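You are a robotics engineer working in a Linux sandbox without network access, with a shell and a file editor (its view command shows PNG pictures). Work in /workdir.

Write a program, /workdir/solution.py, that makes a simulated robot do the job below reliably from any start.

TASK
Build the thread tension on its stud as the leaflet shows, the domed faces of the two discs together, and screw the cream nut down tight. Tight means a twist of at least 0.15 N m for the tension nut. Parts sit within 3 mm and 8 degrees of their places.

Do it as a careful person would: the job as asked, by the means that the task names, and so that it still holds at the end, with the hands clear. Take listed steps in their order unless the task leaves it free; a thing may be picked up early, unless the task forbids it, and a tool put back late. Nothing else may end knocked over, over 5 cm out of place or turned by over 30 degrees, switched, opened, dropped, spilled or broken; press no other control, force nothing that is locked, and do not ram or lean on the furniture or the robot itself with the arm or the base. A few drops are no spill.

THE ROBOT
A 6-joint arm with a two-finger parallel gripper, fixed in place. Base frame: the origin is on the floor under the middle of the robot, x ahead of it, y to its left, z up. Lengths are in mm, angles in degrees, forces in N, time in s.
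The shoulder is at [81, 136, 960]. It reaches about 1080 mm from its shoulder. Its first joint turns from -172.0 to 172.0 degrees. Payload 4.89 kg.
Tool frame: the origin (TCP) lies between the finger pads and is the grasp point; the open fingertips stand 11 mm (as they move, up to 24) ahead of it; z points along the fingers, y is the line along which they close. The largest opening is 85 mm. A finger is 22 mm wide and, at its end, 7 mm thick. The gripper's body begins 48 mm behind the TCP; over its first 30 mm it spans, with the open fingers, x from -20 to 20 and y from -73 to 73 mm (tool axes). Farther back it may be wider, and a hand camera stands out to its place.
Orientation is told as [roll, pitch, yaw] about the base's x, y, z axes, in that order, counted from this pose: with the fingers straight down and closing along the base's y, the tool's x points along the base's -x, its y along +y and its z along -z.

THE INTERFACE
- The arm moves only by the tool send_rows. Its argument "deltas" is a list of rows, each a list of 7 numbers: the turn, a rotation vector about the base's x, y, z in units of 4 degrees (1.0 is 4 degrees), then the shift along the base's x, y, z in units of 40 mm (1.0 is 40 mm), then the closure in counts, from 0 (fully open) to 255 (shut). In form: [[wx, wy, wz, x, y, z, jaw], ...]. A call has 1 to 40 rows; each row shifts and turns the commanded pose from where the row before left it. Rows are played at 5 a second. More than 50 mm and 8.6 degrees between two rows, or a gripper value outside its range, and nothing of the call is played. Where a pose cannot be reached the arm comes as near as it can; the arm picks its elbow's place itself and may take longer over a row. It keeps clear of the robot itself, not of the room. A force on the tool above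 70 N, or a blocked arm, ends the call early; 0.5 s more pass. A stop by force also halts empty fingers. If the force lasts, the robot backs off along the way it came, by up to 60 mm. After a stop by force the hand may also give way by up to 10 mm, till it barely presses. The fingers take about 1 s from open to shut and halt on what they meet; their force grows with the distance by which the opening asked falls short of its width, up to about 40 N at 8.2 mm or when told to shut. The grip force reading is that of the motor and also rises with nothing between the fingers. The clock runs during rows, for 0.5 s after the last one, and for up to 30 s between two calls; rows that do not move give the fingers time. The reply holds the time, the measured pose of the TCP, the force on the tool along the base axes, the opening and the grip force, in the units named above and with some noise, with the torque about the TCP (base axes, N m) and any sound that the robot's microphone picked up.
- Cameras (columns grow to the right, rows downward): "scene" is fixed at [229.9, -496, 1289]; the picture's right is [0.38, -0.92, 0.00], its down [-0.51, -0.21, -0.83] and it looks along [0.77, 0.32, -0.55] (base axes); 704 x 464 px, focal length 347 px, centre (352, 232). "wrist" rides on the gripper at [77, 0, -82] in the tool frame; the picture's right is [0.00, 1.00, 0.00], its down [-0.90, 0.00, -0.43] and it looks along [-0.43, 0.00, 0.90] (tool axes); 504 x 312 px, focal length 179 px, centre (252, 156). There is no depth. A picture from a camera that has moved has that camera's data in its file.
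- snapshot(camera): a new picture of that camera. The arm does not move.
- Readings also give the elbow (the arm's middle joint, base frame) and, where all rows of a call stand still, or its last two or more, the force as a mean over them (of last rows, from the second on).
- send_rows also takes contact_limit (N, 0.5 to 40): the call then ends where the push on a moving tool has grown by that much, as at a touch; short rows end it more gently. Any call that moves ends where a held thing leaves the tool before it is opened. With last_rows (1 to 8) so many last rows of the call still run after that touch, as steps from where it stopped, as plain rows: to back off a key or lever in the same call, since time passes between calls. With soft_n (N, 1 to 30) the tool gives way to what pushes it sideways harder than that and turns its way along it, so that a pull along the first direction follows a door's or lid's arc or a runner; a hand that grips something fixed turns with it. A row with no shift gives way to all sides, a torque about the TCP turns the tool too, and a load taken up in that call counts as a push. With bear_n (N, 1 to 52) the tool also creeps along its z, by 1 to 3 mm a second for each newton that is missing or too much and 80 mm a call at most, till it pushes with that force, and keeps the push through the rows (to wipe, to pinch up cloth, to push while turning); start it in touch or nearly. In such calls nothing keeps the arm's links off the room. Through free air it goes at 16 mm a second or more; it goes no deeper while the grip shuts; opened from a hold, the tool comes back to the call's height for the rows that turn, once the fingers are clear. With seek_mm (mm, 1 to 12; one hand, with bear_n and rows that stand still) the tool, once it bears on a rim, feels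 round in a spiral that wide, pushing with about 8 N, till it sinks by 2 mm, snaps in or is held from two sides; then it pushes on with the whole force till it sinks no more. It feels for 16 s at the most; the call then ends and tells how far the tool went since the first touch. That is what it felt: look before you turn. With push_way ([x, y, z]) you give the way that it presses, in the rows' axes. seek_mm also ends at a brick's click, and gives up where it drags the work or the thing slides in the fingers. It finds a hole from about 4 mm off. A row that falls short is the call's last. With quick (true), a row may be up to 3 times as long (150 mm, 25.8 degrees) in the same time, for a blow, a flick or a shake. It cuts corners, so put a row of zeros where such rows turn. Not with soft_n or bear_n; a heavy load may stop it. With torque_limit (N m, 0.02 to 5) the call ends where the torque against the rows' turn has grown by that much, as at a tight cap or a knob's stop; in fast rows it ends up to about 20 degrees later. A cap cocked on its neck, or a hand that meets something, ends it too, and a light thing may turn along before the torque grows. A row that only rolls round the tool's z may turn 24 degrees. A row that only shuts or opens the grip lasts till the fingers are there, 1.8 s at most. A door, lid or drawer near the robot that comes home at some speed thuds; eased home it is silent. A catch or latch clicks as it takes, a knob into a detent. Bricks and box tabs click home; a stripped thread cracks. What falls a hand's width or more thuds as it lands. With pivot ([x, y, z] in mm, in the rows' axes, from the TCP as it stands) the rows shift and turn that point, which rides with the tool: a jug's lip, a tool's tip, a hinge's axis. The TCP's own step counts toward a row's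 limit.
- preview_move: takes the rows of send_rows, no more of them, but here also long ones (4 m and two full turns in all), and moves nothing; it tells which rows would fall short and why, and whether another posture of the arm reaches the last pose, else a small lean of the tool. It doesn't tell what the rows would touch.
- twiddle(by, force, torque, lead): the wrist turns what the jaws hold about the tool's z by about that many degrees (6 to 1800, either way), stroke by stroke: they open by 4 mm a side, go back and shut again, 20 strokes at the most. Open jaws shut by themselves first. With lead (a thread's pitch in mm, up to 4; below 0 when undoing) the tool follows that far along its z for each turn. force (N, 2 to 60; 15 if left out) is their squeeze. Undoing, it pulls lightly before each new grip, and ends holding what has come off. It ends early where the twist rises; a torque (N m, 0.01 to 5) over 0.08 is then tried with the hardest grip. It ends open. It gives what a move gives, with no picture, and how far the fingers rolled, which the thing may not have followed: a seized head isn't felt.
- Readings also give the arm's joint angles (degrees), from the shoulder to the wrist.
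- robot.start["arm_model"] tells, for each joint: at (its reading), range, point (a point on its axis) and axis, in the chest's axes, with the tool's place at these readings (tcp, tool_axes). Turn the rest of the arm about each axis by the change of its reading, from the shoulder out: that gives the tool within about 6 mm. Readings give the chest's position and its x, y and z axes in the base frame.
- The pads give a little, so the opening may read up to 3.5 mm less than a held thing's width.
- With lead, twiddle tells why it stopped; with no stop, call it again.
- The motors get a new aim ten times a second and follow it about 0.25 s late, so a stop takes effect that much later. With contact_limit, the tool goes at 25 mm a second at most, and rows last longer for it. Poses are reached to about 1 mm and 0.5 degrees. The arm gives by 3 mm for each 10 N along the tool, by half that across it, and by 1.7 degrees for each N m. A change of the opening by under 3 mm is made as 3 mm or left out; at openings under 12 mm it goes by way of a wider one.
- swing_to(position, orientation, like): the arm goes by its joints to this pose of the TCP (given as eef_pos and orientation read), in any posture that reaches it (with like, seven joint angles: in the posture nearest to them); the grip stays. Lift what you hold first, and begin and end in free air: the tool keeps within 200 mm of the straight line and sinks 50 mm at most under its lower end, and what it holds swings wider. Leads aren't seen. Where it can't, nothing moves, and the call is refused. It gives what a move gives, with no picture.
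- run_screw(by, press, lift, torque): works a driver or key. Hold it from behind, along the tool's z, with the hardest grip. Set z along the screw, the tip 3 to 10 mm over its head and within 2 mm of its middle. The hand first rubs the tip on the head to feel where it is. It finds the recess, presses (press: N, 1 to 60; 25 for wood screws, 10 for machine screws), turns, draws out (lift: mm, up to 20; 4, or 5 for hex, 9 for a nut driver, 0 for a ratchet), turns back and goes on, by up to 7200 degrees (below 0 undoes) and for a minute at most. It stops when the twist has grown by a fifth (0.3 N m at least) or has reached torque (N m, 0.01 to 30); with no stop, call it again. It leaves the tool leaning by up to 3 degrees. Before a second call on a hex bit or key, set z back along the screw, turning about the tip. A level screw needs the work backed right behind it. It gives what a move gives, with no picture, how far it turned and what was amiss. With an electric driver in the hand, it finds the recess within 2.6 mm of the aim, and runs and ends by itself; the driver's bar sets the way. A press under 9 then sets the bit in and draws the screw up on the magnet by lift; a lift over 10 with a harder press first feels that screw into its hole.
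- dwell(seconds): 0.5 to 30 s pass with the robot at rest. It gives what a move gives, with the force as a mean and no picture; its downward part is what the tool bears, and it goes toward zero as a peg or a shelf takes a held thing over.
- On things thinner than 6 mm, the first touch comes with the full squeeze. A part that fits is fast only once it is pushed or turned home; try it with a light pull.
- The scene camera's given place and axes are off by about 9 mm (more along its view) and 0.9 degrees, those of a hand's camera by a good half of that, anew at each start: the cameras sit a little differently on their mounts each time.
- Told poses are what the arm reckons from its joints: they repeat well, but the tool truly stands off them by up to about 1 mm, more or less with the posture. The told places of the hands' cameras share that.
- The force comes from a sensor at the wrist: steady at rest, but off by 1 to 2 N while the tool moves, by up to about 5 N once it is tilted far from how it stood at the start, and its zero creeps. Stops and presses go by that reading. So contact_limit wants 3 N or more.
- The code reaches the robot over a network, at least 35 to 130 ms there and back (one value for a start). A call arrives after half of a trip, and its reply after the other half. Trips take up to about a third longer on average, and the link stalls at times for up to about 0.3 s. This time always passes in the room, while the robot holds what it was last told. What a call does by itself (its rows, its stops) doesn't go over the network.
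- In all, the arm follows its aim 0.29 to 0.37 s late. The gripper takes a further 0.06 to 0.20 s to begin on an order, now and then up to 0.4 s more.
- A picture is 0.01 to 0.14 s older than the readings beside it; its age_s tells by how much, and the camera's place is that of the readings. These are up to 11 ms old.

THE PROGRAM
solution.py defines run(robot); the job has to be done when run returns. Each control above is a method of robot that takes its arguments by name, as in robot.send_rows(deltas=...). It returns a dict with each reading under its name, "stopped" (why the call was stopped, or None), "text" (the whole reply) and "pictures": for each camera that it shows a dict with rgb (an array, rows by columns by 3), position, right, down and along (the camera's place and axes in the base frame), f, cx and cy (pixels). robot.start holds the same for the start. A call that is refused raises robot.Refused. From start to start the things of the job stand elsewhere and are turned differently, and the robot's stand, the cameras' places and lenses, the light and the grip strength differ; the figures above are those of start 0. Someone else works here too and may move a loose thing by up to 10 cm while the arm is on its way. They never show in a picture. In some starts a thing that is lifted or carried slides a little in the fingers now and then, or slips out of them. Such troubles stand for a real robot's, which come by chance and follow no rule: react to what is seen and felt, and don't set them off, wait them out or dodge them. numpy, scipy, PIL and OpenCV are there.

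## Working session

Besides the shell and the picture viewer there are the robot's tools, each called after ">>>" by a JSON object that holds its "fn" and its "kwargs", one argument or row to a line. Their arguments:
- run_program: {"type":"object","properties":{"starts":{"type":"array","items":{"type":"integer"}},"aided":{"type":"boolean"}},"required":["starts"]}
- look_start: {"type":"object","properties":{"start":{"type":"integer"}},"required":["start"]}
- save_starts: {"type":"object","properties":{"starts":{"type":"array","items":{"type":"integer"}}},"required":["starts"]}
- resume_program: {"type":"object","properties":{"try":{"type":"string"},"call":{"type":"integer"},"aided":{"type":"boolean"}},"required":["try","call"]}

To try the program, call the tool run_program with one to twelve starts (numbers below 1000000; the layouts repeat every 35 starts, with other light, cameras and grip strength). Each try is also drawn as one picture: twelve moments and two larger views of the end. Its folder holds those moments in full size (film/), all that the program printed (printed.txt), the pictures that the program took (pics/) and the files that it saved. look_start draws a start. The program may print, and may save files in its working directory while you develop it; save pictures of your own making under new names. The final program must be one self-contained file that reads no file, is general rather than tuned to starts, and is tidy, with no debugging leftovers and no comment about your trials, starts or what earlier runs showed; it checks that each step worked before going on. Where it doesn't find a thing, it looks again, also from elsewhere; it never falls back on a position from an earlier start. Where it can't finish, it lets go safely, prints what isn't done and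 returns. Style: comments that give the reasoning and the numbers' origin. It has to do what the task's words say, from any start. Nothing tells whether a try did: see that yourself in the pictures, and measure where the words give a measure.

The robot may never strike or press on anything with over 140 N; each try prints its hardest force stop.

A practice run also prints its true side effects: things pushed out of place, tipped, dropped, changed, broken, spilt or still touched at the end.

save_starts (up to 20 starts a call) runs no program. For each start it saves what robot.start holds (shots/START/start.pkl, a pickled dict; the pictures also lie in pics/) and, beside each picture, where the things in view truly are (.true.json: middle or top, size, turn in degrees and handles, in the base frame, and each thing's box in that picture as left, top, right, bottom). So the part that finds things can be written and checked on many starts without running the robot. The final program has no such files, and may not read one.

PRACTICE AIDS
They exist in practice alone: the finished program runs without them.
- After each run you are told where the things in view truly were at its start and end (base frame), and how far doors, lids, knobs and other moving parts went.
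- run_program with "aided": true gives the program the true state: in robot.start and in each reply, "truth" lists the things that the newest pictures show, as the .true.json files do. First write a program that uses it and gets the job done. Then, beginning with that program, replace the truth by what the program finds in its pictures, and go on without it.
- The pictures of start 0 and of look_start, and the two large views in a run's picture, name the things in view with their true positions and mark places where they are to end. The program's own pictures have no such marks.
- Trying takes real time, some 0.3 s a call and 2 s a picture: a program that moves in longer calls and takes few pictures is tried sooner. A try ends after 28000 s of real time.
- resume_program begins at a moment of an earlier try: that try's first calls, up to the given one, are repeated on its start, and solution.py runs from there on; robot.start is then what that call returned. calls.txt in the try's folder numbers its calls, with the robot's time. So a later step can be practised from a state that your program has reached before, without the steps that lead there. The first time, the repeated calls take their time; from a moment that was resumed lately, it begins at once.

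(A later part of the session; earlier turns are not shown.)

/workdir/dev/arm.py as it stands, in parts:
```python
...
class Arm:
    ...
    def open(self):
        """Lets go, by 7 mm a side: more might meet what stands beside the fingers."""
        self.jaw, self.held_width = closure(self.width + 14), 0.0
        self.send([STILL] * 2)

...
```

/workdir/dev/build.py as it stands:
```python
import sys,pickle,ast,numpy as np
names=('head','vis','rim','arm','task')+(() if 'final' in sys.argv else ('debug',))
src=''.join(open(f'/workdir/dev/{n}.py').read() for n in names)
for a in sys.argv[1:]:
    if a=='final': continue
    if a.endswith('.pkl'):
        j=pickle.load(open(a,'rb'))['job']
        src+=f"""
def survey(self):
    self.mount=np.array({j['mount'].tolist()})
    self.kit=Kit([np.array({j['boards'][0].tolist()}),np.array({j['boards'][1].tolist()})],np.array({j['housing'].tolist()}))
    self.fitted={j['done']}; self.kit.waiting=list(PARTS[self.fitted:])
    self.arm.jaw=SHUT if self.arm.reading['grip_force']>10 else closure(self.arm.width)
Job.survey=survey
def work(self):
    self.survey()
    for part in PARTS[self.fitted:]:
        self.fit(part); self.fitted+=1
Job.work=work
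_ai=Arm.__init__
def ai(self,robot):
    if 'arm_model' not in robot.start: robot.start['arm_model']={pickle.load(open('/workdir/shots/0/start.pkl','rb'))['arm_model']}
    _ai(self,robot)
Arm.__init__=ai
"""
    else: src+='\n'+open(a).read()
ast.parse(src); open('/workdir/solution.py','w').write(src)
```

```bash
cd /workdir && sed -n 1,330p dev/task.py
```

```text
# ---------------------------------------------------------------- where things stand

class Kit:
    """The poses of the two boards and of the housing, whose y axis points to the back of the bench."""

    def __init__(self, boards, housing):
        self.boards, self.housing = list(boards), housing
        self.waiting = list(PARTS)  # The parts whose turn has not come.

    @property
    def front(self):
        return self.housing[2] - 90

    def on_peg(self, part):
        return placed(self.boards[part.board], [*part.peg, PEG + part.height / 2])

    def on_stud(self, part, level):
        return placed(self.housing, [0, 0, level + part.height / 2])

    def things(self):
        return [(PEG_BOARD, pose) for pose in self.boards] + [(HOUSING, self.housing)]

    def ground(self, points):
        """The height of what is under each point: the bench, a board or the housing."""
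        return BENCH + np.max([shape.top * shape.covers(pose, points) for shape, pose in self.things()], 0)

    def obstacles(self):
        """Balls (x, y, z, radius) that stand for everything that the hand has to keep clear of."""
        def balls(points, radius):
            return np.column_stack([points, np.full(len(points), radius)])

        tops = [placed(pose, grid(1, 1 / 8) * shape.boxes[0] + shape.boxes[0][2] * UP) for shape, pose in self.things()]
        stack = max((part.seat for part in PARTS if part not in self.waiting), default=0)
        # The leaflet's foot is 80 mm or more behind the stud, and it leans back by 0.6 mm for each mm of height.
        leaflet = [[x, 80 + 0.6 * z, z] for x in range(-300, 301, 20) for z in range(10, 220, 20)]
        return np.vstack(
            [balls(np.vstack(tops), 0), balls(placed(self.housing, leaflet), 0),
             balls(placed(self.housing, [[-52, 0, 2], [52, 0, 2]]), 5)]  # The bolts in the lugs.
            + [balls(placed(self.housing, [[0, 0, z]]), 14 if z < stack - 8 else 4) for z in range(34, 86, 4)]
            + [balls(placed(self.boards[part.board], [[*part.peg, 19], [*part.peg, 30]]), 5) for part in PARTS]
            + [balls(rims(part, self.on_peg(part)), 1) for part in self.waiting])

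    def free_spot(self):
        """The roomiest point between the boards and the housing; as they stand on the bench, so does that."""
        corners = np.vstack([placed(pose, grid(1, 2) * shape.boxes[0]) for shape, pose in self.things()])
        hull = cv2.convexHull(corners[:, :2].astype(np.float32))
        obstacles = self.obstacles()

        def room(point):
            beside = np.min(apart(obstacles.T, point) - obstacles[:, 3])
            # The hand needs less room toward the front, and 50 mm is all that a toppling part can use.
            return min(beside, 25 + cv2.pointPolygonTest(hull, point[:2].tolist(), True), 50)

        return max(placed(self.housing, grid(150, 10)), key=lambda point: room(point) - apart(point, self.housing) / 50)


def clearance(obstacles, place, yaw, pitch, opening):
    """The gap between the hand and the nearest of the balls; below zero if they overlap."""
    local = (obstacles[:, None, :3] - place) @ rotation(yaw, pitch)
    boxes = hand_boxes(opening)
    outside = np.maximum(boxes[:, 0] - local, local - boxes[:, 1])
    gaps = np.linalg.norm(np.maximum(outside, 0), axis=2) + np.minimum(outside.max(2), 0)
    return (gaps - obstacles[:, 3:]).min(initial=100)


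# ---------------------------------------------------------------- the job

LEAN = 30.0     # Leaning the hand toward the robot brings the far board within reach and the camera over the part.
INWARD = 150.0  # The yaw for that, from the bearing; the last joint ends short of 180.
TWIST = 0.25    # N m: the 0.15 asked for, with a margin for the torque sensor and for friction at the pads.
TRIES = 6

Way = namedtuple('Way', 'cost place yaw pitch')  # A pose of the tool; the cost is counted in degrees of turning.


class Job:
    def __init__(self, robot):
        self.robot = robot
        self.arm = Arm(robot)
        self.mount = np.zeros(6)
        self.kit = None
        self.stations = []     # Where the first pictures of the kit were taken from,
        self.first_views = []  # and those pictures.
        self.hold = None       # The held part's middle, in the tool's axes,
        self.hold_pitch = 0.0  # and the pitch at which it was taken.
        self.bad_yaws = []     # At which the present part could not be gripped.
        self.fitted = 0

    # ------------------------------------------------------------ looking

    def snap(self):
        return View(self.robot.snapshot(camera='wrist')['pictures']['wrist'], self.mount)

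    def look_at(self, target, yaw, pitch, level):
        """Takes a picture with the TCP at a level and the target just clear of the fingers, or as near as can be."""
        arm, axes = self.arm, rotation(yaw, pitch)
        sight, camera = axes @ [-0.3, 0, 0.95], axes @ CAMERA
        place = np.r_[target[:2], BENCH] + sight / sight[2] * (level + camera[2]) - camera
        while not arm.reaches(place, yaw, pitch) and apart(place, arm.pillar) > 450:
            place[:2] -= 0.03 * (place[:2] - arm.pillar)
        arm.travel(place, yaw, pitch, opening=85)
        return self.snap()

    def sightings(self):
        """Yields rough poses of the near and the far board: looks where they seem to be, then all round."""
        arm = self.arm
        score, near, far = max((spot_kit(View(picture), arm.pillar) for picture in self.robot.start['pictures'].values()),
                               key=lambda found: found[0])
        likely = [arm.bearing((near + far) / 2)] if score > 0.6 else []
        for bearing in likely + [0, -50, -100, -25, 25, 50, 100]:
            start = arm.bearing(arm.place)
            # Round the pillar in steps of 30 degrees, 100 mm above the leaflet's top.
            for k in np.linspace(0, 1, int(abs(bearing - start) // 30) + 2):
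                now = start + k * (bearing - start)
                arm.move(np.r_[arm.pillar, BENCH + 360] + turn(now) @ [480, 0, 0],
                         arm.yaw + k * (now - arm.yaw), -15 * k, rest=2 * (k == 1))
            score, near, far = spot_kit(self.snap(), arm.pillar)
            if score > 1.0:
                yield near, far

    def survey(self):
        """Measures the kit to about a millimetre.

        The camera sits some 5 mm off its told place. Pictures from several heights and yaws tell that error from
        the things' places, since it turns with the hand and they don't.
        """
        for near, far in self.sightings():
            middle = (near + far) / 2
            bearing = self.arm.bearing(middle)
            self.stations = [(middle, bearing, 0, 260),
                             ((middle + far) / 2, bearing, -5, 170),
                             ((middle + near) / 2, bearing + 70, 10, 170),
                             (middle, bearing + 110, 20, 200),
                             ((middle + far) / 2, bearing + INWARD, LEAN, 170)]
            self.first_views = [self.look_at(*station) for station in self.stations]
            self.kit = self.measure(self.first_views, near, far)
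            if self.kit:
                self.mount = self.first_views[0].mount
                return
        raise Trouble('the peg boards and the housing were not found')

    def measure(self, views, near, far):
        """The kit as the views show it, or None if its outlines or colours don't fit."""
        found = [match(views, PEG_BOARD, guess, 30, np.arange(0, 90, 5.0), 3.0) for guess in (near, far)]
        if not all(found):
            return None
        poses, _ = adjust(views, [PEG_BOARD] * 2, [poses[0] for poses in found], (8, 5), calibrate=True)
        # The boards are nearly square and alike: only their parts tell which is which, and which way round.
        named = min(([orient_board(views, pose, [part for part in PARTS if part.board == board])
                      for board, pose in enumerate(order)] for order in (poses, poses[::-1])),
                    key=lambda pair: pair[0][0] + pair[1][0])
        poses, _ = adjust(views, [PEG_BOARD] * 2, [pose for _, pose in named], (6, 4, 2.5), calibrate=True)
        housing = spot_housing(views[:3], (near + far) / 2)
        if housing is None or max(miss for miss, _ in named) > 0.25:
            return None
        (*boards, housing), share = adjust(views, [PEG_BOARD, PEG_BOARD, HOUSING], [*poses, housing], calibrate=True)
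        if wrapped(self.arm.bearing(housing) - housing[2]) < 0:
            housing[2] += 180
        # Fingers and the picture's border hide up to half of an outline; a wrong fit meets far less of it.
        return Kit(boards, housing) if share.min() > 0.4 else None

    def relocate(self, part):
        """Finds the part's board again, which someone may have moved by up to 100 mm."""
        kit, before = self.kit, self.kit.boards[part.board]
        parts = [other for other in kit.waiting + [part] if other.board == part.board]
        for side, pitch, level in ((INWARD, LEAN, 200), (110, 20, 260), (40, 10, 260)):
            view = self.look_at(before, self.arm.bearing(before) + side, pitch, level)
            for guess in match([view], PEG_BOARD, before, 140, np.arange(0, 90, 7.5), 5.0)[:3]:
                (pose,), _ = adjust([view], [PEG_BOARD], [guess])
                twist = wrapped(pose[2] - before[2], 90)
                if apart(pose, before) < 5 and abs(twist) < 3:
                    miss, pose[2] = 0, before[2] + twist
                else:
                    miss, pose = orient_board([view], pose, parts)
                (pose,), (share,) = adjust([view], [PEG_BOARD], [pose], (3, 2))
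                if share > 0.5 and miss < 0.3 and apart(pose, kit.boards[1 - part.board]) > 100:
                    kit.boards[part.board] = pose
                    return
        raise Mishap('its board was not found again')

    def search(self, part):
        """Looks for the part off its peg, as something new since the first pictures; gives a Fit or None."""
        kit, old = self.kit, self.first_views
        new = [self.look_at(*station) for station in self.stations[::-1]][::-1]
        known = ([rims(other, kit.on_peg(other)) for other in PARTS if other not in kit.waiting]
                 + [rims(other, kit.on_stud(other, other.seat)) for other in PARTS[:self.fitted]])
        taken = [kit.housing] + [kit.on_peg(other) for other in kit.waiting]
        surface = placed(kit.housing, grid(450, 2.5)).reshape(361, 361, 3)
        surface[..., 2] = kit.ground(surface) + part.height / 2
        found = []
        for guess in spot_changes(old, new, known, surface, part.diameter)[:6]:
            for fit in fit_flat(new, part, guess, 9), fit_tilted(new, part, guess, 9):
                # An outline that was there before is something else's.
                gain = fit.score - best_shift(old, part, fit.centre, fit.axis, grid(1, 1)).score
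                if min(apart(fit.centre, place) for place in taken) > 15 and tint_miss(new, part, *fit[1:]) < 0.35:
                    found.append(fit._replace(score=gain))
            if found and best_fit(found).score > 0.4:
                break
        # The faintest part, a disc on the grey bench, gains about 0.4; shadows and glints gain up to 0.2.
        return self.inspect(part, best_fit(found).centre) if found and best_fit(found).score > 0.25 else None

    def inspect(self, part, guess):
        """Tells from three sides how a loose part lies."""
        bearing = self.arm.bearing(guess)
        views = [self.look_at(guess, bearing + side, pitch, CARRY - BENCH)
                 for side, pitch in ((-50, -20), (50, -20), (INWARD, LEAN))]
        lying = np.r_[guess[:2], self.kit.ground(guess) + part.height / 2]
        axes = (UP, -UP) if part is SPRING else (UP,)
        if part in DISCS and not right_way_up(views[-1], part, fit_flat(views, part, lying, 6).centre):
            axes = (-UP,)
        flat = best_fit(fit_flat(views, part, lying, 6, axis) for axis in axes)
        tilted = fit_tilted(views, part, guess, 6)
        # With two more unknowns the tilted fit always scores a little higher, by up to 0.08 on a flat part.
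        return flat if flat.score > tilted.score - 0.09 else tilted

    def sees_on_stud(self, part):
        """Whether the part is the topmost on the stud; the hand is to be about over it."""
        level = TIP - 1 if part is NUT else part.seat
        return likeness(self.snap(), part, self.kit.on_stud(part, level))[0] > 0.3

    # ------------------------------------------------------------ taking and leaving

    def choose(self, ways, opening, target, least=-np.inf):
        """The cheapest way that the arm reaches, low down and at carrying height, with a gap of at least least.

        A gap under 10 mm costs a little and one under 2 mm, which is what the measurements are good for, a lot.
        """
        obstacles = self.kit.obstacles()
        obstacles = obstacles[apart(obstacles.T, target) > 6]  # The part's own peg or stud goes between the fingers.
        ranked = []
        for way in ways:
            low = (way.place + rotation(way.yaw, way.pitch) @ lowest_corner(way.pitch, opening))[2]
            gap = clearance(obstacles[obstacles[:, 2] + obstacles[:, 3] > low - 1], *way[1:], opening)
            if gap >= least:
                ranked.append(way._replace(cost=way.cost + 5 * max(0, 10 - gap) + 50 * max(0, 2 - gap)))
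        for way in sorted(ranked, key=lambda way: way.cost):
            if all(self.arm.reaches(place, way.yaw, way.pitch) for place in (way.place, np.r_[way.place[:2], CARRY])):
                return way
        return None

    def way_to(self, part, centre, height, yaw, pitch, cost=0):
        """The way to grip a part with the fingertips' lowest corner under its middle, at a height."""
        place = np.r_[centre[:2], height] - rotation(yaw, pitch) @ lowest_corner(pitch, part.width)
        failed = sum(abs(wrapped(yaw - bad, 180)) < 25 for bad in self.bad_yaws)
        return Way(cost + 150 * failed + abs(yaw - self.arm.bearing(centre) - INWARD) / 4, place, yaw, pitch)

    def grip(self, part, centre, way, opening, on_ground=False):
        """Comes down from above the part and shuts the fingers; false if something was in their way.

        A part on the ground offers a rim of as little as 2 mm, so there the fingertips feel for the ground first.
        """
        arm = self.arm
        advance = fingertips(part.width) - fingertips(opening)
        arm.move(way.place + 14 * UP, way.yaw, way.pitch, step=10, rest=1, contact_limit=6)
        if on_ground:
            arm.move(way.place - (advance + 1.5) * UP, step=1, rest=1, contact_limit=3)
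        else:
            arm.move(way.place, step=7, rest=1, contact_limit=6)
        if arm.place[2] > way.place[2] + 2:
            return False
        arm.settle(np.r_[way.place[:2], arm.place[2] + advance] if on_ground else way.place)
        arm.shut()
        self.hold, self.hold_pitch = arm.axes.T @ (centre - arm.place), way.pitch
        return True

    def lift(self, part, centre, way, opening, on_ground=False, upright=True):
        """Grips a part and lifts it, gently for the 12 mm that a peg is long."""
        arm = self.arm
        gripped = self.grip(part, centre, way, opening, on_ground)
        if not gripped or not (abs(arm.width - part.width) < 2.5 if upright else arm.width > 2):
            self.bad_yaws.append(way.yaw)
            raise Mishap('it could not be gripped')
        arm.held_width = arm.width
        if not arm.move(arm.place + 12 * UP, step=3, contact_limit=15):
            raise Mishap('it would not come up')
        arm.rise()

    def take(self, part):
        """Takes the part from its peg; false if the peg is bare."""
        arm, kit, opening = self.arm, self.kit, part.diameter + 14
        for board_seen in False, True:
            centre = kit.on_peg(part)
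            # As deep as the board allows, so that a part that slides stays in. The rims have ten flats, set
            # like the board, and a part that is taken by two of them does not roll in the fingers.
            height = BENCH + PEG_BOARD.top + 1
            yaws = [(yaw, 0) for yaw in arm.yaws(centre, kit.boards[part.board][2], 36)]
            yaws += [(yaw, 20) for yaw in arm.yaws(centre, 0, 10)]
            way = self.choose([self.way_to(part, centre, height, yaw, pitch, cost + 10 * (pitch - LEAN))
                               for yaw, cost in yaws for pitch in (LEAN, 45)], opening, centre)
            if way is None:
                raise Trouble(f'the {part.name} is out of reach')
            arm.travel(way.place + 35 * UP, way.yaw, way.pitch, opening)
            view = self.snap()
            score, seen = likeness(view, part, centre)
            # Once the board is known to be there, a faint sign is enough: the grip's width has the last word.
            if score > (0.15 if board_seen else 0.3):
                if part in DISCS and not right_way_up(view, part, seen):
                    raise Trouble(f'the {part.name} is the wrong way up on its peg')
                shift = (seen - centre) / 2  # The board's outline and the part's are about equally good guides.
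                self.lift(part, centre + shift, way._replace(place=way.place + shift), opening)
                return True
            if not board_seen:
                self.relocate(part)
        return False

    def fetch(self, part):
        """Takes the part from wherever it fell, once it is right way up; false if it is nowhere to be seen."""
        for _ in range(TRIES):
            fit = self.search(part)
            if fit is None:
                return False
            axis = fit.axis if part in ONE_WAY_UP or fit.axis[2] > 0 else -fit.axis
            tilt = np.degrees(np.arccos(np.clip(axis[2], -1, 1)))
            if tilt > 60 and self.turn_over(part, fit.centre, axis, tilt):
                continue
            # A propped disc hides which face is up. It is laid flat first, as is anything that leans.
            upright = tilt == 0 or tilt < 12 and part not in DISCS
            self.pick_up(part, fit.centre, axis, upright)
            if upright:
                return True
            self.set_down(self.arm.yaw + self.kit.front - heading(axis), self.hold_pitch)  # Its top to the front.
        raise Mishap('it would not come right way up')

    def pick_up(self, part, centre, axis, upright):
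        """Takes a loose part as it lies: from straight above if in reach, and as low down as there is room."""
        arm, opening = self.arm, part.diameter + 10
        points = rims(part, centre, axis)[:, 2]
        ground = min(points.min(), centre[2] - part.height / 2)
```

```bash
cd /workdir && sed -n 330,800p dev/task.py
```

```text
        ground = min(points.min(), centre[2] - part.height / 2)
        heights = [(ground, 0)] + [(z, cost) for z, cost in ((centre[2] - 2, 60), (points.max() - 5, 120)) if z > ground + 3]
        yaws = arm.yaws(centre, 0, 10) if abs(axis[2]) > 0.97 else arm.yaws(centre, heading(axis), 90)
        way = self.choose([self.way_to(part, centre, height, yaw, pitch, cost + 2 * pitch)
                           for height, cost in heights for yaw in yaws for pitch in (0, LEAN, 45)], opening, centre)
        if way is None:
            raise Trouble(f'the {part.name} lies out of reach')
        arm.travel(way.place + 35 * UP, way.yaw, way.pitch, opening)
        self.lift(part, centre, way, opening, part.height < 6 and abs(axis[2]) > 0.97, upright)

    def turn_over(self, part, centre, axis, tilt):
        """Takes a part with the hand leaning one way and leaves it leaning the other; false if there is no room.

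        The camera limits the lean to 40 degrees on its side, the gripper's body to 68 on the other. That stands
        up a part that is on its side, and takes a disc that is upside down far enough to topple onto its face.
        """
        arm, opening = self.arm, part.diameter + 10
        swing = min(tilt, 108)
        pitch = -swing * 40 / 108
        step = 10 if tilt > 160 else 360 if part in ONE_WAY_UP else 180
        ground = self.kit.ground(centre)
        ways = [self.way_to(part, centre, ground, yaw, pitch, abs(wrapped(yaw + 180 - self.kit.front)))
                for yaw in arm.yaws(centre, heading(axis) + 180, step)
                if abs(wrapped(yaw + 180 - self.kit.front)) < 100]  # Never toward the leaflet.
        way = self.choose(ways, opening, centre, least=2)
        if way is None or rims(part, centre, axis)[:, 2].min() > ground + 4:
            return False
        arm.travel(way.place + 35 * UP, way.yaw, way.pitch, opening)
        self.lift(part, centre, way, opening, part.height < 6, upright=False)
        self.set_down(self.kit.front, pitch + swing)
        return True

    def set_down(self, yaw, pitch):
        """Leaves what is held on a free spot of the bench, at about the given yaw."""
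        arm, spot, opening = self.arm, self.kit.free_spot(), self.arm.width + 14
        ways = []
        for near in arm.yaws(spot, yaw, 10):
            axes = rotation(near, pitch)
            place = spot - axes @ self.hold
            place[2] = BENCH + 1.5 - (axes @ lowest_corner(pitch, arm.width))[2]
            ways += [Way(abs(wrapped(near - yaw)) + 10 * up, place + up * UP, near, pitch) for up in (0, 6, 12, 24)]
        way = self.choose(ways, opening, spot)
        if way is None:
            raise Trouble('no free spot on the bench is within reach')
        arm.travel(way.place + 25 * UP, way.yaw, way.pitch)
        arm.move(way.place, step=3, rest=1, contact_limit=3)
        arm.open()
        arm.rise()

    def let_go(self):
        """Empties the hand and lifts it clear. Low down the fingers just open, as they may be round the stud."""
        arm = self.arm
        if arm.jaw == SHUT and arm.width > 2 and arm.place[2] > CARRY - 10:
            arm.held_width = 0.0
            self.set_down(arm.yaw, self.hold_pitch)
        elif arm.jaw == SHUT:
            arm.open()
        arm.rise()

    # ------------------------------------------------------------ at the stud

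    def thread(self, part):
        """Puts the held part on the stud and lets it slide to its seat."""
        arm, pitch, tip = self.arm, self.hold_pitch, self.kit.on_stud(part, TIP)
        ways = [Way(abs(yaw - arm.bearing(tip) - INWARD), tip - rotation(yaw, pitch) @ self.hold, yaw, pitch)
                for yaw in arm.yaws(tip, arm.bearing(tip), 10)]
        way = self.choose(ways, arm.width + 14, tip)
        if way is None:
            raise Trouble('the stud is out of reach')
        # The part may have slid in the fingers, by up to 7 mm. A touch on the tip, beside the hole, tells its
        # height; the touch is made toward a finger, where it cannot tip the part.
        aside = way.place + 2.5 * turn(way.yaw)[:, 1]
        arm.travel(aside + 14 * UP, way.yaw, pitch)
        arm.move(aside - 8 * UP, step=1, contact_limit=3)
        arm.send([STILL] * 2)
        at_tip = np.r_[way.place[:2], arm.place[2]]
        arm.move(arm.place + 2.5 * UP)
        arm.settle(at_tip + 2.5 * UP)
        level, home = self.feel_down(part, TIP, at_tip[2] - TIP)
        if not home and level > TIP - 4:
            arm.rise()
            raise Mishap('it did not go onto the stud')
        arm.open()
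        if not home:  # Held askew, it jams on the stud; once free it hangs straight.
            self.ease_down(part)
        arm.rise()

    def feel_down(self, part, level, datum):
        """Works the held part down the stud; its underside is at the TCP's height less datum.

        Gives the level reached and whether that is far enough: past the shoulder, as the fingers reach below
        the part and end on the stack, or else near the seat. The nut sinks by 1 mm only, into its thread.
        """
        goal = TIP - 0.5 if part is NUT else max(SHOULDER - 1.5, part.seat + 4)
        for attempt in range(4):
            reach = 2 if level < TIP - 2 else 6 if attempt else 3
            self.arm.send([STILL] * 10, bear_n=3, seek_mm=reach, push_way=[0, 0, -1])
            level = self.arm.place[2] - datum
            if level < goal:
                break
        return level, level < goal

    def ease_down(self, part):
        """Feels for a part that hangs on the stud's shoulder and, if it is there, works it down."""
        if part.seat > SHOULDER:
            return
        arm, centre, opening = self.arm, self.kit.on_stud(part, SHOULDER), part.diameter + 14
        way = self.choose([self.way_to(part, centre, BENCH + SHOULDER, yaw, 0) for yaw in arm.yaws(centre, 0, 10)],
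                          opening, centre)
        if way is None:
            raise Trouble('the stud is out of reach')
        arm.travel(way.place + 35 * UP, way.yaw, way.pitch, opening)
        if not self.grip(part, centre, way, opening):
            raise Mishap('it is stuck on the stud')
        caught = abs(arm.width - part.width) < 2.5
        if caught and not self.feel_down(part, SHOULDER, arm.place[2] - SHOULDER)[1]:
            raise Mishap('it is stuck on the stud')
        arm.open()
        arm.rise()

    def tighten(self):
        """Screws the nut down until the wrist feels the twist, and checks by touch that it lies on the stop washer."""
        arm = self.arm
        # The pads then cover the whole nut, on the tip and on its seat, and pass outside the parts below it.
        grip = placed(self.kit.housing, [0, 0, TIP + 17])
        arm.travel(grip + 25 * UP, arm.bearing(grip) - 10, 0, opening=NUT.diameter + 15)
        if not arm.move(grip, step=8, rest=1, contact_limit=6):
            raise Mishap('the fingers did not pass round it')
        arm.settle(grip)
        stop = None
        for _ in range(5):  # Two turns a call; the nut has 6 mm to go.
            arm.reading = self.robot.twiddle(by=720, force=15, torque=TWIST, lead=PITCH)
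            arm.jaw, stop = closure(arm.width), arm.reading['stopped']
            if stop:
                break
            arm.move([*grip[:2], arm.place[2]], arm.yaw, 0, rest=1)
        arm.move(grip + 25 * UP, step=10)
        if 'torque asked for' not in (stop or ''):
            raise Mishap(f'it did not come tight ({stop or "it turns freely"})')
        top = placed(self.kit.housing, [0, 0, NUT.seat + NUT.height + fingertips(0)])
        arm.shut()
        arm.move(top + 9 * UP, rest=1)
        arm.move(top - 3 * UP, step=1, contact_limit=3)
        miss = arm.place[2] - top[2]
        arm.rise()
        if abs(miss) > 2:
            raise Mishap(f'it came tight {miss:+.1f} mm from its seat')

    # ------------------------------------------------------------ the whole

    def fit(self, part):
        """Gets one part to its place, from wherever each mishap leaves it."""
        self.kit.waiting.remove(part)
        self.bad_yaws, threaded = [], False
        for _ in range(TRIES):
            try:
                if self.take(part) or self.fetch(part):
                    self.thread(part)
                    threaded = True
                    if not self.sees_on_stud(part):
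                        raise Mishap('it is not to be seen on the stud')
                else:  # Neither on its peg nor loose: it may be on the stud already.
                    stud = self.kit.housing
                    self.look_at(stud, self.arm.bearing(stud) + INWARD, LEAN, CARRY - BENCH)
                    if not (threaded or self.sees_on_stud(part)):
                        raise Mishap('it is nowhere to be seen')
                    self.ease_down(part)
                if part is NUT:
                    self.tighten()
                return
            except Mishap as mishap:
                print(f'The {part.name}: {mishap}.')
                self.let_go()
        raise Trouble(f'the {part.name} could not be fitted in {TRIES} tries')

    def work(self):
        self.survey()
        for part in PARTS:
            self.fit(part)
            self.fitted += 1
        self.arm.move(self.arm.place + 60 * UP)


def run(robot):
    job = Job(robot)
    try:
        job.work()
        print('All eight parts are on the stud and the nut is tight.')
    except (Trouble, Mishap, robot.Refused) as trouble:
        left = ', '.join(part.name for part in PARTS[job.fitted:])
        print(f'Stopped: {trouble}. Not fitted: {left or "nothing"}.')
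        try:
            job.let_go()
        except (Trouble, Mishap, robot.Refused) as trouble:
            print(f'The hand could not be lifted clear: {trouble}.')
```

```bash
cd /workdir && cat dev/vis.py
```

```text
# ---------------------------------------------------------------- pictures

class View:
    """A picture, evened out for the camera's colour cast and brightness, with the place it was taken from.

    mount is how the camera sits off its told place: a shift and a rotation vector in its own axes.
    """

    def __init__(self, picture, mount=(0,) * 6):
        self.place = np.array(picture['position'], float)
        self.axes = np.column_stack([picture['right'], picture['down'], picture['along']])
        self.focal = picture['f']
        self.centre = np.array([picture['cx'], picture['cy']]) - 0.5  # Counted from the first pixel's middle.
        self.mount = np.array(mount, float)
        rgb = np.asarray(picture['rgb'], np.float32)
        light = rgb.mean(2)
        # The brighter half of any picture here is mostly bench, wall and paper, which are grey.
        pale = (light > np.percentile(light, 45)) & (rgb.max(2) < 250)
        cast = np.median(rgb[pale] / light[pale, None], axis=0)
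        self.rgb = rgb / cast.astype(np.float32) / float(np.median(light[pale]))
        self.light = self.rgb.mean(2)
        # Logarithms make contrast and colour independent of shade; the offsets keep the grain of black down.
        self.tone = np.log(self.rgb + 0.1)
        r, g, b = np.moveaxis(np.log(cv2.GaussianBlur(self.rgb, (0, 0), 0.7) + 0.06), 2, 0)
        self.warm, self.green, self.yellow = r - b, g - r, g - b

    def camera(self, mount=None):
        mount = self.mount if mount is None else mount
        return (self.place + self.axes @ mount[:3],
                self.axes @ Rotation.from_rotvec(np.radians(mount[3:])).as_matrix())

    def project(self, points, mount=None):
        place, axes = self.camera(mount)
        local = (points - place) @ axes
        return local[..., :2] / np.maximum(local[..., 2:], 1.0) * self.focal + self.centre

    def shows(self, pixels):
        rows, cols = self.light.shape
        return ((pixels >= 1) & (pixels <= [cols - 2, rows - 2])).all(-1)

    @staticmethod
    def sample(image, pixels):
        table = np.clip(pixels, -9999, 9999).astype(np.float32).reshape(len(pixels), -1, 2)
        values = cv2.remap(image, table, None, cv2.INTER_LINEAR, borderMode=cv2.BORDER_REPLICATE)
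        return values.reshape(pixels.shape[:-1] + image.shape[2:])

    @cached_property
    def wood(self):
        """1 on the boards' brown, whose hue lies between yellow (0) and red (1)."""
        hue = -self.green / np.maximum(self.warm, 0.05)
        return ramp(self.warm, 0.15, 0.32) * ramp(hue, 0.15, 0.28) * ramp(hue, 0.8, 0.6)

    @cached_property
    def paint(self):
        """1 on the housing's dull green."""
        return ramp(np.minimum(self.green, 2 * self.yellow + 0.05), 0.02, 0.12)


# ---------------------------------------------------------------- finding the kit from afar

CELL = 5.0  # Of a plan view: about what two pixels cover from across the room.


def plan_view(view, image, level, centre, reach):
    """A picture redrawn as seen from above, true for what lies at the given level, with its cells' x and y."""
    ticks = np.arange(-reach, reach + 1, CELL)
    x, y = np.meshgrid(centre[0] + ticks, centre[1] + ticks)
    pixels = view.project(np.dstack([x, y, np.full_like(x, BENCH + level)]))
    return (view.sample(image, pixels) * view.shows(pixels)).astype(np.float32), x, y


def box_mean(plan, yaw, along, across):
    """For each cell, the mean of a plan view over a turned rectangle beside it."""
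    ticks = np.arange(-100, 101, CELL)
    x, y = np.meshgrid(ticks, ticks)
    u, v, _ = np.moveaxis(np.dstack([x, y, 0 * x]) @ turn(yaw), 2, 0)
    inside = (u >= along[0]) & (u <= along[1]) & (abs(v) <= across)
    return cv2.filter2D(plan, -1, (inside / inside.sum()).astype(np.float32))


def peaks(score, yaws, x, y, spacing):
    """The (score, pose) of each summit of a score over yaw, y and x, best first."""
    best = score.max(0)
    tops = (best == ndimage.maximum_filter(best, int(spacing / (x[0, 1] - x[0, 0])))) & (best > 0.1)
    found = [(best[r, c], np.array([x[r, c], y[r, c], yaws[score[:, r, c].argmax()]])) for r, c in np.argwhere(tops)]
    return sorted(found, key=lambda f: -f[0])


def spot_boards(view, centre, reach):
    """Squares of wood, 110 mm wide, that are filled out to each side and have no wood just beyond it."""
    wood, x, y = plan_view(view, view.wood, 9, centre, reach)
    yaws = np.arange(0, 90, 7.5)
    score = []
    for yaw in yaws:
        within = [box_mean(wood, yaw + side, (30, 55), 55) for side in (0, 90, 180, 270)]
        beyond = [box_mean(wood, yaw + side, (66, 80), 50) for side in (0, 90, 180, 270)]
        whole = box_mean(wood, yaw, (-55, 55), 55)
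        score.append((whole + np.min(within, 0) - np.mean(beyond, 0) - np.max(beyond, 0)) / 2)
    return peaks(np.array(score), yaws, x, y, 120)


def spot_kit(view, pillar):
    """The likeliest pair of boards within the arm's reach, with green paint between them: (score, near, far).

    A plain view of the kit scores about 1.4; other wooden things stay well under 1.
    """
    boards = [b for b in spot_boards(view, pillar, 1100)[:8] if 350 < apart(b[1], pillar) < 1150]
    best = (0, None, None)
    for i, (score_a, a) in enumerate(boards):
        for score_b, b in boards[:i]:
            if 140 < apart(a, b) < 520:
                paint = cv2.blur(plan_view(view, view.paint, 18, (a + b) / 2, 150)[0], (13, 13)).max()
                score = min(score_a, score_b) + (score_a + score_b) / 4 + min(paint, 0.3)
                if score > best[0]:
                    best = (score, *sorted([a, b], key=lambda pose: apart(pose, pillar)))
    return best


# ---------------------------------------------------------------- measuring the boards and the housing

def crosses(eye, points, box):
    """Whether the lines of sight through the points come within 2 mm of the box."""
    high = np.array(box) + 2.0
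    low = high * [-1, -1, 0]
    way = points - eye + 1e-9
    near, far = (low - eye) / way, (high - eye) / way
    return np.minimum(near, far).max(1) < np.maximum(near, far).min(1)


class Shape(namedtuple('Shape', 'boxes top colour contrast channel halo')):
    """A thing made of boxes (half length, half width, height) round a common middle.

    top is the level of what lies on it. colour names the map of a View in which it exceeds the bench by contrast,
    and channel the one of red, green and blue in which it is darkest. Its edge shows halo pixels too far out.
    """

    def outline(self, pose, eye):
        """Points, 5 mm apart, on the edges that are seen against the background, and a step along each edge."""
        eye = (eye - placed(pose, [0, 0, 0])) @ turn(pose[2])
        points, steps = [], []
        for box in self.boxes:
            high = np.array(box)
            low = high * [-1, -1, 0]
            faces = np.array([eye < low, eye > high])
            for axis, i, j in np.ndindex(3, 2, 2):
                a, b = (axis + 1) % 3, (axis + 2) % 3
                if faces[i, a] == faces[j, b]:  # An outline runs between a seen face and a hidden one.
                    continue
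                along = np.arange(low[axis] + 2.5, high[axis] - 1.5, 5.0)
                edge = np.zeros((len(along), 3))
                edge[:, axis], edge[:, a], edge[:, b] = along, (low, high)[i][a], (low, high)[j][b]
                for other in self.boxes:
                    if other is not box:
                        edge = edge[~crosses(eye, edge, other)]
                # Signed so that the step crossed with the line of sight points out of the box.
                step = np.eye(3)[axis] * (1 if (i == j) == faces[i, a] else -1)
                points.append(edge)
                steps.append(np.tile(step, (len(edge), 1)))
        return np.vstack(points), np.vstack(steps)

    def covers(self, pose, points):
        """Whether the main box stands under each point."""
        local = (points - placed(pose, [0, 0, 0])) @ turn(pose[2])
        return (abs(local[..., :2]) < self.boxes[0][:2]).all(-1)


PEG_BOARD = Shape([(56.0, 58.0, 12.0)], 14.0, 'warm', 0.12, 2, 0.25)
HOUSING = Shape([(40.0, 26.0, 27.0), (62.0, 12.0, 2.5)], 31.0, 'green', 0.035, 0, -0.1)  # Its body and its lugs.


def trace(view, shape, pose):
    """The outline's points, their pixels and their outward directions in the picture."""
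    points, steps = shape.outline(pose, view.camera()[0])
    pixels = view.project(placed(pose, points))
    along = view.project(placed(pose, points + steps)) - pixels
    outward = np.column_stack([-along[:, 1], along[:, 0]])
    return points, pixels, outward / (np.linalg.norm(outward, axis=1, keepdims=True) + 1e-9)


def match(views, shape, guess, reach, yaws, cell):
    """Poses near a guess, best first, by how much of the outline has the shape's colour on its inside only."""
    ticks = np.arange(-reach, reach + 1, cell)
    x, y = np.meshgrid(ticks, ticks)
    shifts = np.dstack([x, y, 0 * x]).reshape(-1, 1, 3)
    score = np.zeros((len(yaws), x.size))
    for view in views:
        colour = getattr(view, shape.colour)
        for k, yaw in enumerate(yaws):
            pose = [guess[0], guess[1], yaw]
            points, _, outward = trace(view, shape, pose)
            pixels = view.project(placed(pose, points) + shifts)
            gap = 4 * view.focal / np.linalg.norm(placed(pose, [0, 0, 0]) - view.place) * outward  # 4 mm.
            step = view.sample(colour, pixels - gap) - view.sample(colour, pixels + gap)
            score[k] += (np.clip(step / (2.5 * shape.contrast), -1, 1) * view.shows(pixels)).mean(1) / len(views)
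    return [pose for _, pose in peaks(score.reshape(-1, *x.shape), yaws, x + guess[0], y + guess[1], 40)]


def find_edges(view, shape, pose, span):
    """Searches span pixels to either side of the outline for the real edge.

    Gives the points that have one, its pixels and outward directions, and the number of points tried.
    """
    points, pixels, outward = trace(view, shape, pose)
    ticks = np.arange(-span, span + 0.01, 0.25)
    side = np.column_stack([-outward[:, 1], outward[:, 0]])
    lines = pixels[:, None] + ticks[:, None] * outward[:, None]

    def profile(image, offset):
        return np.mean([view.sample(image, lines + (offset * outward + k * side)[:, None]) for k in (-1, 0, 1)], 0)

    # Colour tells which edge is meant, brightness tells more sharply where it is. Black outside is a finger.
    channel, colour = view.rgb[..., shape.channel].copy(), getattr(view, shape.colour)
    rise = profile(channel, 0.75) - profile(channel, -0.75)
    fits = (profile(colour, -2.0) - profile(colour, 2.5) > shape.contrast) & (profile(view.light, 2.5) > 0.3)
    best = np.where(fits, rise, -1).argmax(1)
    rows, inner = np.arange(len(best)), np.clip(best, 2, len(ticks) - 3)
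    before, peak, after = (rise[rows, inner + k] for k in (-2, 0, 2))
    bend = np.minimum(before - 2 * peak + after, -1e-6)
    at = ticks[inner] + np.clip(0.25 * (before - after) / bend, -0.5, 0.5)  # The top of a parabola.
    found = pixels + (at[:, None] - shape.halo) * outward
    good = fits[rows, best] & (best == inner) & (peak > 0.04) & (peak >= np.maximum(before, after))
    good &= view.shows(found - 3 * outward) & view.shows(found + 3 * outward)
    return points[good], found[good], outward[good], len(points)


def adjust(views, shapes, poses, spans=(6, 4, 2.5, 2), calibrate=False):
    """Fits the shapes' poses to their edges in ever narrower searches; with calibrate, the views' mount too.

    Gives the poses and, for each shape, the share of its outline that lies within 0.8 pixels of an edge.
    """
    poses = np.array(poses, float)
    # Weak pulls keep the fit defined: the poses to where they were, the mount to within 10 mm and 1 degree.
    weight = np.r_[np.full(poses.size, 0.01), [0.1, 0.1, 0.1, 1, 1, 1] * calibrate]
    for span in spans:
        seen = [(view, k, *find_edges(view, shape, poses[k], span)) for view in views for k, shape in enumerate(shapes)]
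        prior = np.r_[poses.ravel(), np.zeros(6 * calibrate)]

        def misses(x):
            mount = x[poses.size:] if calibrate else None
            return [((view.project(placed(x[3 * k:3 * k + 3], points), mount) - found) * outward).sum(1)
                    for view, k, points, found, outward, _ in seen]

        fit = least_squares(lambda x: np.concatenate(misses(x) + [(x - prior) * weight]),
                            np.r_[poses.ravel(), views[0].mount if calibrate else []],
                            loss='cauchy', f_scale=span / 5, max_nfev=25).x
        poses = fit[:poses.size].reshape(-1, 3)
        if calibrate:
            for view in views:
                view.mount = fit[poses.size:]
    share = np.array([(abs(miss) < 0.8).sum() / entry[-1] for miss, entry in zip(misses(fit), seen)])
    return poses, share.reshape(len(views), len(shapes)).mean(0)


def spot_housing(views, middle):
    """The pose within 150 mm of a place at which the housing's outline fits best, if there is any."""
    fits = [adjust(views, [HOUSING], [guess], (6, 4, 2.5))
            for guess in match(views, HOUSING, middle, 150, np.arange(0, 180, 10.0), 5.0)[:4]]
    return max(fits, key=lambda fit: fit[1][0])[0][0] if fits else None
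```

```bash
cd /workdir && cat dev/rim.py dev/load.py; cat dev/sum.py; cat dev/x3.py
```

```text
# ---------------------------------------------------------------- finding the round parts

Fit = namedtuple('Fit', 'score centre axis')


def silhouette(view, part, centre, axis):
    """Pixels evenly round a part's outline, with their outward directions."""
    hull = cv2.convexHull(view.project(rims(part, centre, axis)).astype(np.float32))[:, 0]
    hull = np.vstack([hull, hull[:1]])
    run = np.r_[0, np.cumsum(np.linalg.norm(np.diff(hull, axis=0), axis=1))]
    marks = np.linspace(0, run[-1], 48, endpoint=False)
    pixels = np.column_stack([np.interp(marks, run, hull[:, k]) for k in (0, 1)])
    along = np.roll(pixels, -1, 0) - np.roll(pixels, 1, 0)
    outward = np.column_stack([along[:, 1], -along[:, 0]])
    return pixels, outward / (np.linalg.norm(outward, axis=1, keepdims=True) + 1e-9)


def rim_scores(view, part, centre, axis, shifts):
    """For each shift of the part, how much of its outline runs along an edge in the picture (0 to 1).

    Either side may be the brighter, as the metal parts mirror what is round them.
    """
    pixels, outward = silhouette(view, part, centre, axis)
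    pixels = pixels + (view.project(centre + shifts) - view.project(centre))[:, None]

    def step(way):
        return np.linalg.norm(view.sample(view.tone, pixels + way) - view.sample(view.tone, pixels - way), axis=-1)

    return np.tanh(np.maximum(step(outward) - step(outward[:, ::-1] * [1, -1]), 0) / 0.3).mean(1)


def best_shift(views, part, centre, axis, shifts):
    score = np.mean([rim_scores(view, part, centre, axis, shifts) for view in views], 0)
    return Fit(score.max(), centre + shifts[score.argmax()], axis)


def best_fit(fits):
    return max(fits, key=lambda fit: fit.score)


def fit_flat(views, part, guess, reach, axis=UP):
    """Fits a part that lies flat at the guess's height."""
    rough = best_shift(views, part, guess, axis, grid(reach, 0.75))
    return best_shift(views, part, rough.centre, axis, grid(0.75, 0.25))


def fit_tilted(views, part, guess, reach):
    """Fits a part that may lie any way up, on its side or propped against something."""
    axes = [UP, -UP] + [axis for tilt in range(22, 160, 22) for axis in cone(UP, tilt, 12)]
    shifts = grid(reach, 1.5, np.arange(-5, 11, 2.5))
    fits = sorted((best_shift(views, part, guess, axis, shifts) for axis in axes), key=lambda fit: -fit.score)[:6]
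    for angle, cell in ((10, 1), (10, 1), (5, 0.5), (5, 0.5), (2.5, 0.5)):
        shifts = grid(cell, cell, (-cell, 0, cell))
        fits = [best_fit(best_shift(views, part, fit.centre, axis, shifts)
                         for axis in [fit.axis] + cone(fit.axis, angle, 6)) for fit in fits]
    return best_fit(fits)


def tint_miss(views, part, centre, axis=UP):
    """How far the colour at a place is from the part's: about 0.1 on the part, and 0.3 or more on other things."""
    ring = centre + min(part.height / 2, 4) * UP + 0.33 * part.diameter * circle(axis, 18)
    looks = part.tint + np.linspace(0, part.gloss, 11)[:, None] * np.subtract([0, 0, 0.4], part.tint)
    misses = []
    for view in views:
        pixels = view.project(ring)
        if view.shows(pixels).all():
            green, yellow, light = (np.median(view.sample(m, pixels)) for m in (view.green, view.yellow, view.light))
            # Brightness counts for less than hue: it changes with shade.
            misses.append(np.linalg.norm((looks - [green, yellow, np.log(light + 0.06)]) * [1, 1, 0.3], axis=1).min())
    return np.median(misses) if misses else 1.0


def right_way_up(view, disc, centre):
    """Whether a disc shows the face that belongs on top, to a camera about above it.

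    The hollow face has a dark groove 11.5 mm from its middle, inside a bright lip; the domed face darkens only at
    its edge. So the groove's depth less the edge's is about 0.2 for the one and about 0 for the other.
    """
    middles = centre + 1.5 * UP + grid(2.5, 0.5)[:, None]

    def groove(radius):
        inner, middle, outer = (np.log(view.sample(view.light, view.project(middles + r * circle(UP, 36))) + 0.1)
                                for r in (radius - 2, radius, radius + 1.5))
        return np.percentile(np.minimum(inner, outer) - middle, 40, axis=1).max()

    return (groove(11.5) - groove(13) > 0.07) == (disc is UPPER_DISC)


def likeness(view, part, guess):
    """How much a place looks like the part lying flat (under 0.2 if it is bare), and the part's middle."""
    fit = fit_flat([view], part, guess, 4.5)
    return fit.score - tint_miss([view], part, fit.centre), fit.centre


def orient_board(views, pose, parts):
    """Turns a board's pose by the quarters that put the parts on their pegs: (mean miss of tint, pose)."""
    def miss(turned):
        return np.mean([tint_miss(views, part, placed(turned, [*part.peg, PEG + part.height / 2])) for part in parts])

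    turned = min((pose + [0, 0, 90 * quarter] for quarter in range(4)), key=miss)
    return miss(turned), turned


def changes(old, new, known):
    """How much each pixel differs from an earlier picture from the same place (0 to 1), and whether it counts.

    known holds clouds of points whose change is no news.
    """
    sight = new.axes[:, 2]
    square = new.place + sight * (BENCH - new.place[2]) / sight[2] + grid(60, 120)
    warp = cv2.getPerspectiveTransform(*(view.project(square).astype(np.float32) for view in (old, new)))
    # The root evens out the grain, and the cut at 1.2 the glare.
    before, after = (cv2.GaussianBlur(np.sqrt(np.minimum(view.rgb, 1.2)), (0, 0), 0.7) for view in (old, new))
    before = cv2.warpPerspective(before, warp, after.shape[1::-1], borderMode=cv2.BORDER_REPLICATE)
    window = np.ones((3, 3))  # The two may be a pixel out of register.
    beyond = np.maximum(after - cv2.dilate(before, window), cv2.erode(before, window) - after).max(2)
    # What is dark in both is the floor, or a finger in the way.
    counted = (np.maximum(before, after).max(2) > 0.55).astype(np.float32)
    for points in known:
        hull = cv2.convexHull(np.round(new.project(points)).astype(np.int32))
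        cv2.fillConvexPoly(counted, hull, 0)
        cv2.polylines(counted, [hull], True, 0, 3)
    return np.dstack([ramp(beyond, 0.03, 0.15) * counted, counted])


def spot_changes(old_views, new_views, known, surface, size):
    """Points of a surface (a square grid), best first, where something of about this size has turned up."""
    sums = 0
    for old, new in zip(old_views, new_views):
        pixels = new.project(surface)
        sums = sums + new.sample(changes(old, new, known), pixels) * new.shows(pixels)[..., None]
    cells = size / apart(surface[0, 0], surface[0, 1])
    changed, seen = np.moveaxis(cv2.GaussianBlur(sums, (0, 0), cells / 4), 2, 0)
    score = changed / (seen + 1)  # One picture alone counts for half.
    tops = (score == ndimage.maximum_filter(score, int(cells))) & (score > 0.08)
    return surface[tops][np.argsort(-score[tops])]
import sys,glob,pickle,time; sys.path.insert(0,'/workdir/dev')
exec(''.join(open(f'/workdir/dev/{n}.py').read() for n in ('head','vis','rim','arm','task')))
from PIL import Image
def zoom(v,P,half,size=400,raw=None,pts=None):
    c=v.project(np.array(P,float)); d=np.linalg.norm(np.array(P)-v.camera()[0]); h=half*v.focal/d*1.0
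    s=size/(2*h); M=np.array([[s,0,size/2-s*c[0]],[0,s,size/2-s*c[1]]])
    im=cv2.warpAffine(raw,M,(size,size),flags=cv2.INTER_CUBIC)
    for col,q in (pts or []):
        for p in np.reshape(q,(-1,2)):
            cv2.circle(im,tuple(int(round(16*t)) for t in M@[p[0],p[1],1]),16,col,-1,cv2.LINE_AA,4)
    return im
def sheet(ims,cols,out):
    while len(ims)%cols: ims.append(ims[0]*0)
    Image.fromarray(np.vstack([np.hstack(ims[i:i+cols]) for i in range(0,len(ims),cols)])).save(out)
np.set_printoptions(precision=2,suppress=True,linewidth=200)
def rec(f):
    r=pickle.load(open(f,'rb')); return r,View(r['pictures']['wrist'],r['job']['mount'])
def fake_job(start):
    return Job(type('R',(),{'start':pickle.load(open(f'/workdir/shots/{start%35}/start.pkl','rb'))}))
import sys,re,glob
for d in sorted(glob.glob(f'/workdir/runs/{sys.argv[1]}*')):
    print('==',d.split('/')[-1]); line=''
    for l in open(d+'/log.txt'):
        l=l.rstrip()
        if l.startswith('pre'):
            if line: print(line)
            line=' '.join(l.split()[1:3])[:12].ljust(12)
        elif 'truth' in l and 'over' in l: line+=' over t%s %s'%(re.search(r'tilt (\d+)',l)[1],re.findall(r'\[.*?\]',l)[1])
        elif l.startswith('touch at'): line+=' touch '+l.split()[-1].strip(']')
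        elif '> still' in l: line+=' F'+re.findall(r'\[.*?\]',l)[2].split(',')[-1].strip(']')
        elif l.startswith('level'): line+=' L'+l.split()[1]
        elif 'truth' in l: line+=' %s z%s t%s'%(l.split()[1][3:],re.findall(r'\[.*?\]',l)[0].split(',')[-1].strip(']'),re.search(r'tilt (\d+)',l)[1])
        elif 'STOP' in l and 'left the tool' in l: line+=' LEFT'
        elif l.startswith('relocate') or 'no grip' in l: line+=' '+l[:20]
    print(line)
def work(self):
    arm=self.arm
    self.survey()
    rng=np.random.default_rng(int(abs(self.housing[0]*1000)))
    def all_truth():
        return {(t['name'],tuple(t['centre'])):t for t in DBG['truth'] or []}
    seen=[]
    for k,part in enumerate(PARTS):
        hold=self.pick(part)
        tip=placed(self.housing,[0,0,TIP])
        here=arm.place.copy()
        f=rng.uniform(0.1,0.9)
        mid=here+f*np.r_[(tip-here)[:2],0]
        pitch=rng.choice([30,30,60,70,-10])
        if arm.slack(mid,arm.yaw,pitch)<0: pitch=60
        arm.move(mid,arm.yaw,pitch)
        arm.jaw=counts(50)
        d=np.r_[(tip-here)[:2],0]; d/=np.linalg.norm(d)
        arm.move(arm.place+d*40,step=12,rest=3)
        note('drop',part.name,mid,pitch,arm.reading.get('sound'))
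        arm.jaw=0.0
        arm.move(np.r_[arm.place[:2],BENCH+170],arm.yaw,30)
        cands=[]
        for st in self.stations[::-1]:
            self.look_at(*st)
            cands+=[t for t in DBG['truth'] if t['name'] in part.name]
        pegs=[placed(self.boards[p.board],[*p.peg,PEG+p.height/2]) for p in PARTS[k+1:]]+seen
        cands=[t for t in cands if all(np.linalg.norm(t['centre']-q)>4 for q in pegs)]
        self.todo.pop(0)
        if not cands:
            note('landed nowhere'); continue
        t=cands[0]; c=np.array(t['centre'],float); seen.append(c)
        note('landed',part.name,c,t['tilt'],'dist',np.linalg.norm((c-mid)[:2]),'in housing frame',turn(self.housing[2]).T@(c-tip))
        b=arm.bearing(c)
        for y,p,h in ((b-50,-20,115),(b+50,-20,115),(b+150,30,115),(b+150,30,65)):
            self.look_at(c+rng.normal(0,3,3),y,p,h if h>100 or np.linalg.norm((c-tip)[:2])>90 else 110)
        arm.move(np.r_[arm.place[:2],BENCH+135])
Job.work=work
```

View /workdir/start0/pics/000_scene.png

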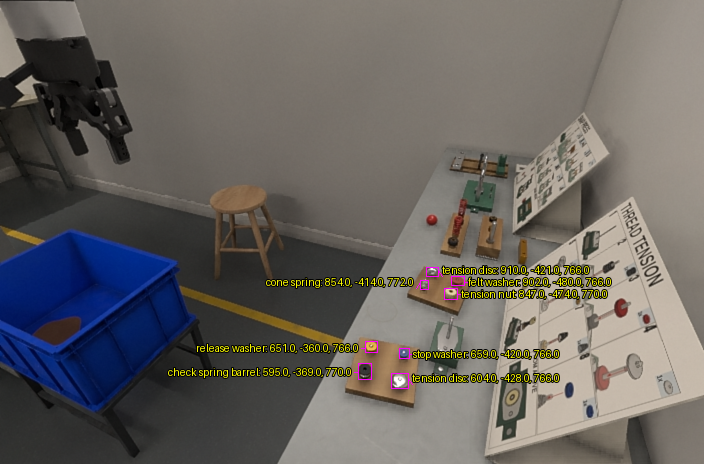

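```bash
cd /workdir && python3 dev/build.py && python3 -c "import ast;ast.parse(open('solution.py').read())" && wc -l solution.py
```

```text
1257 solution.py
```

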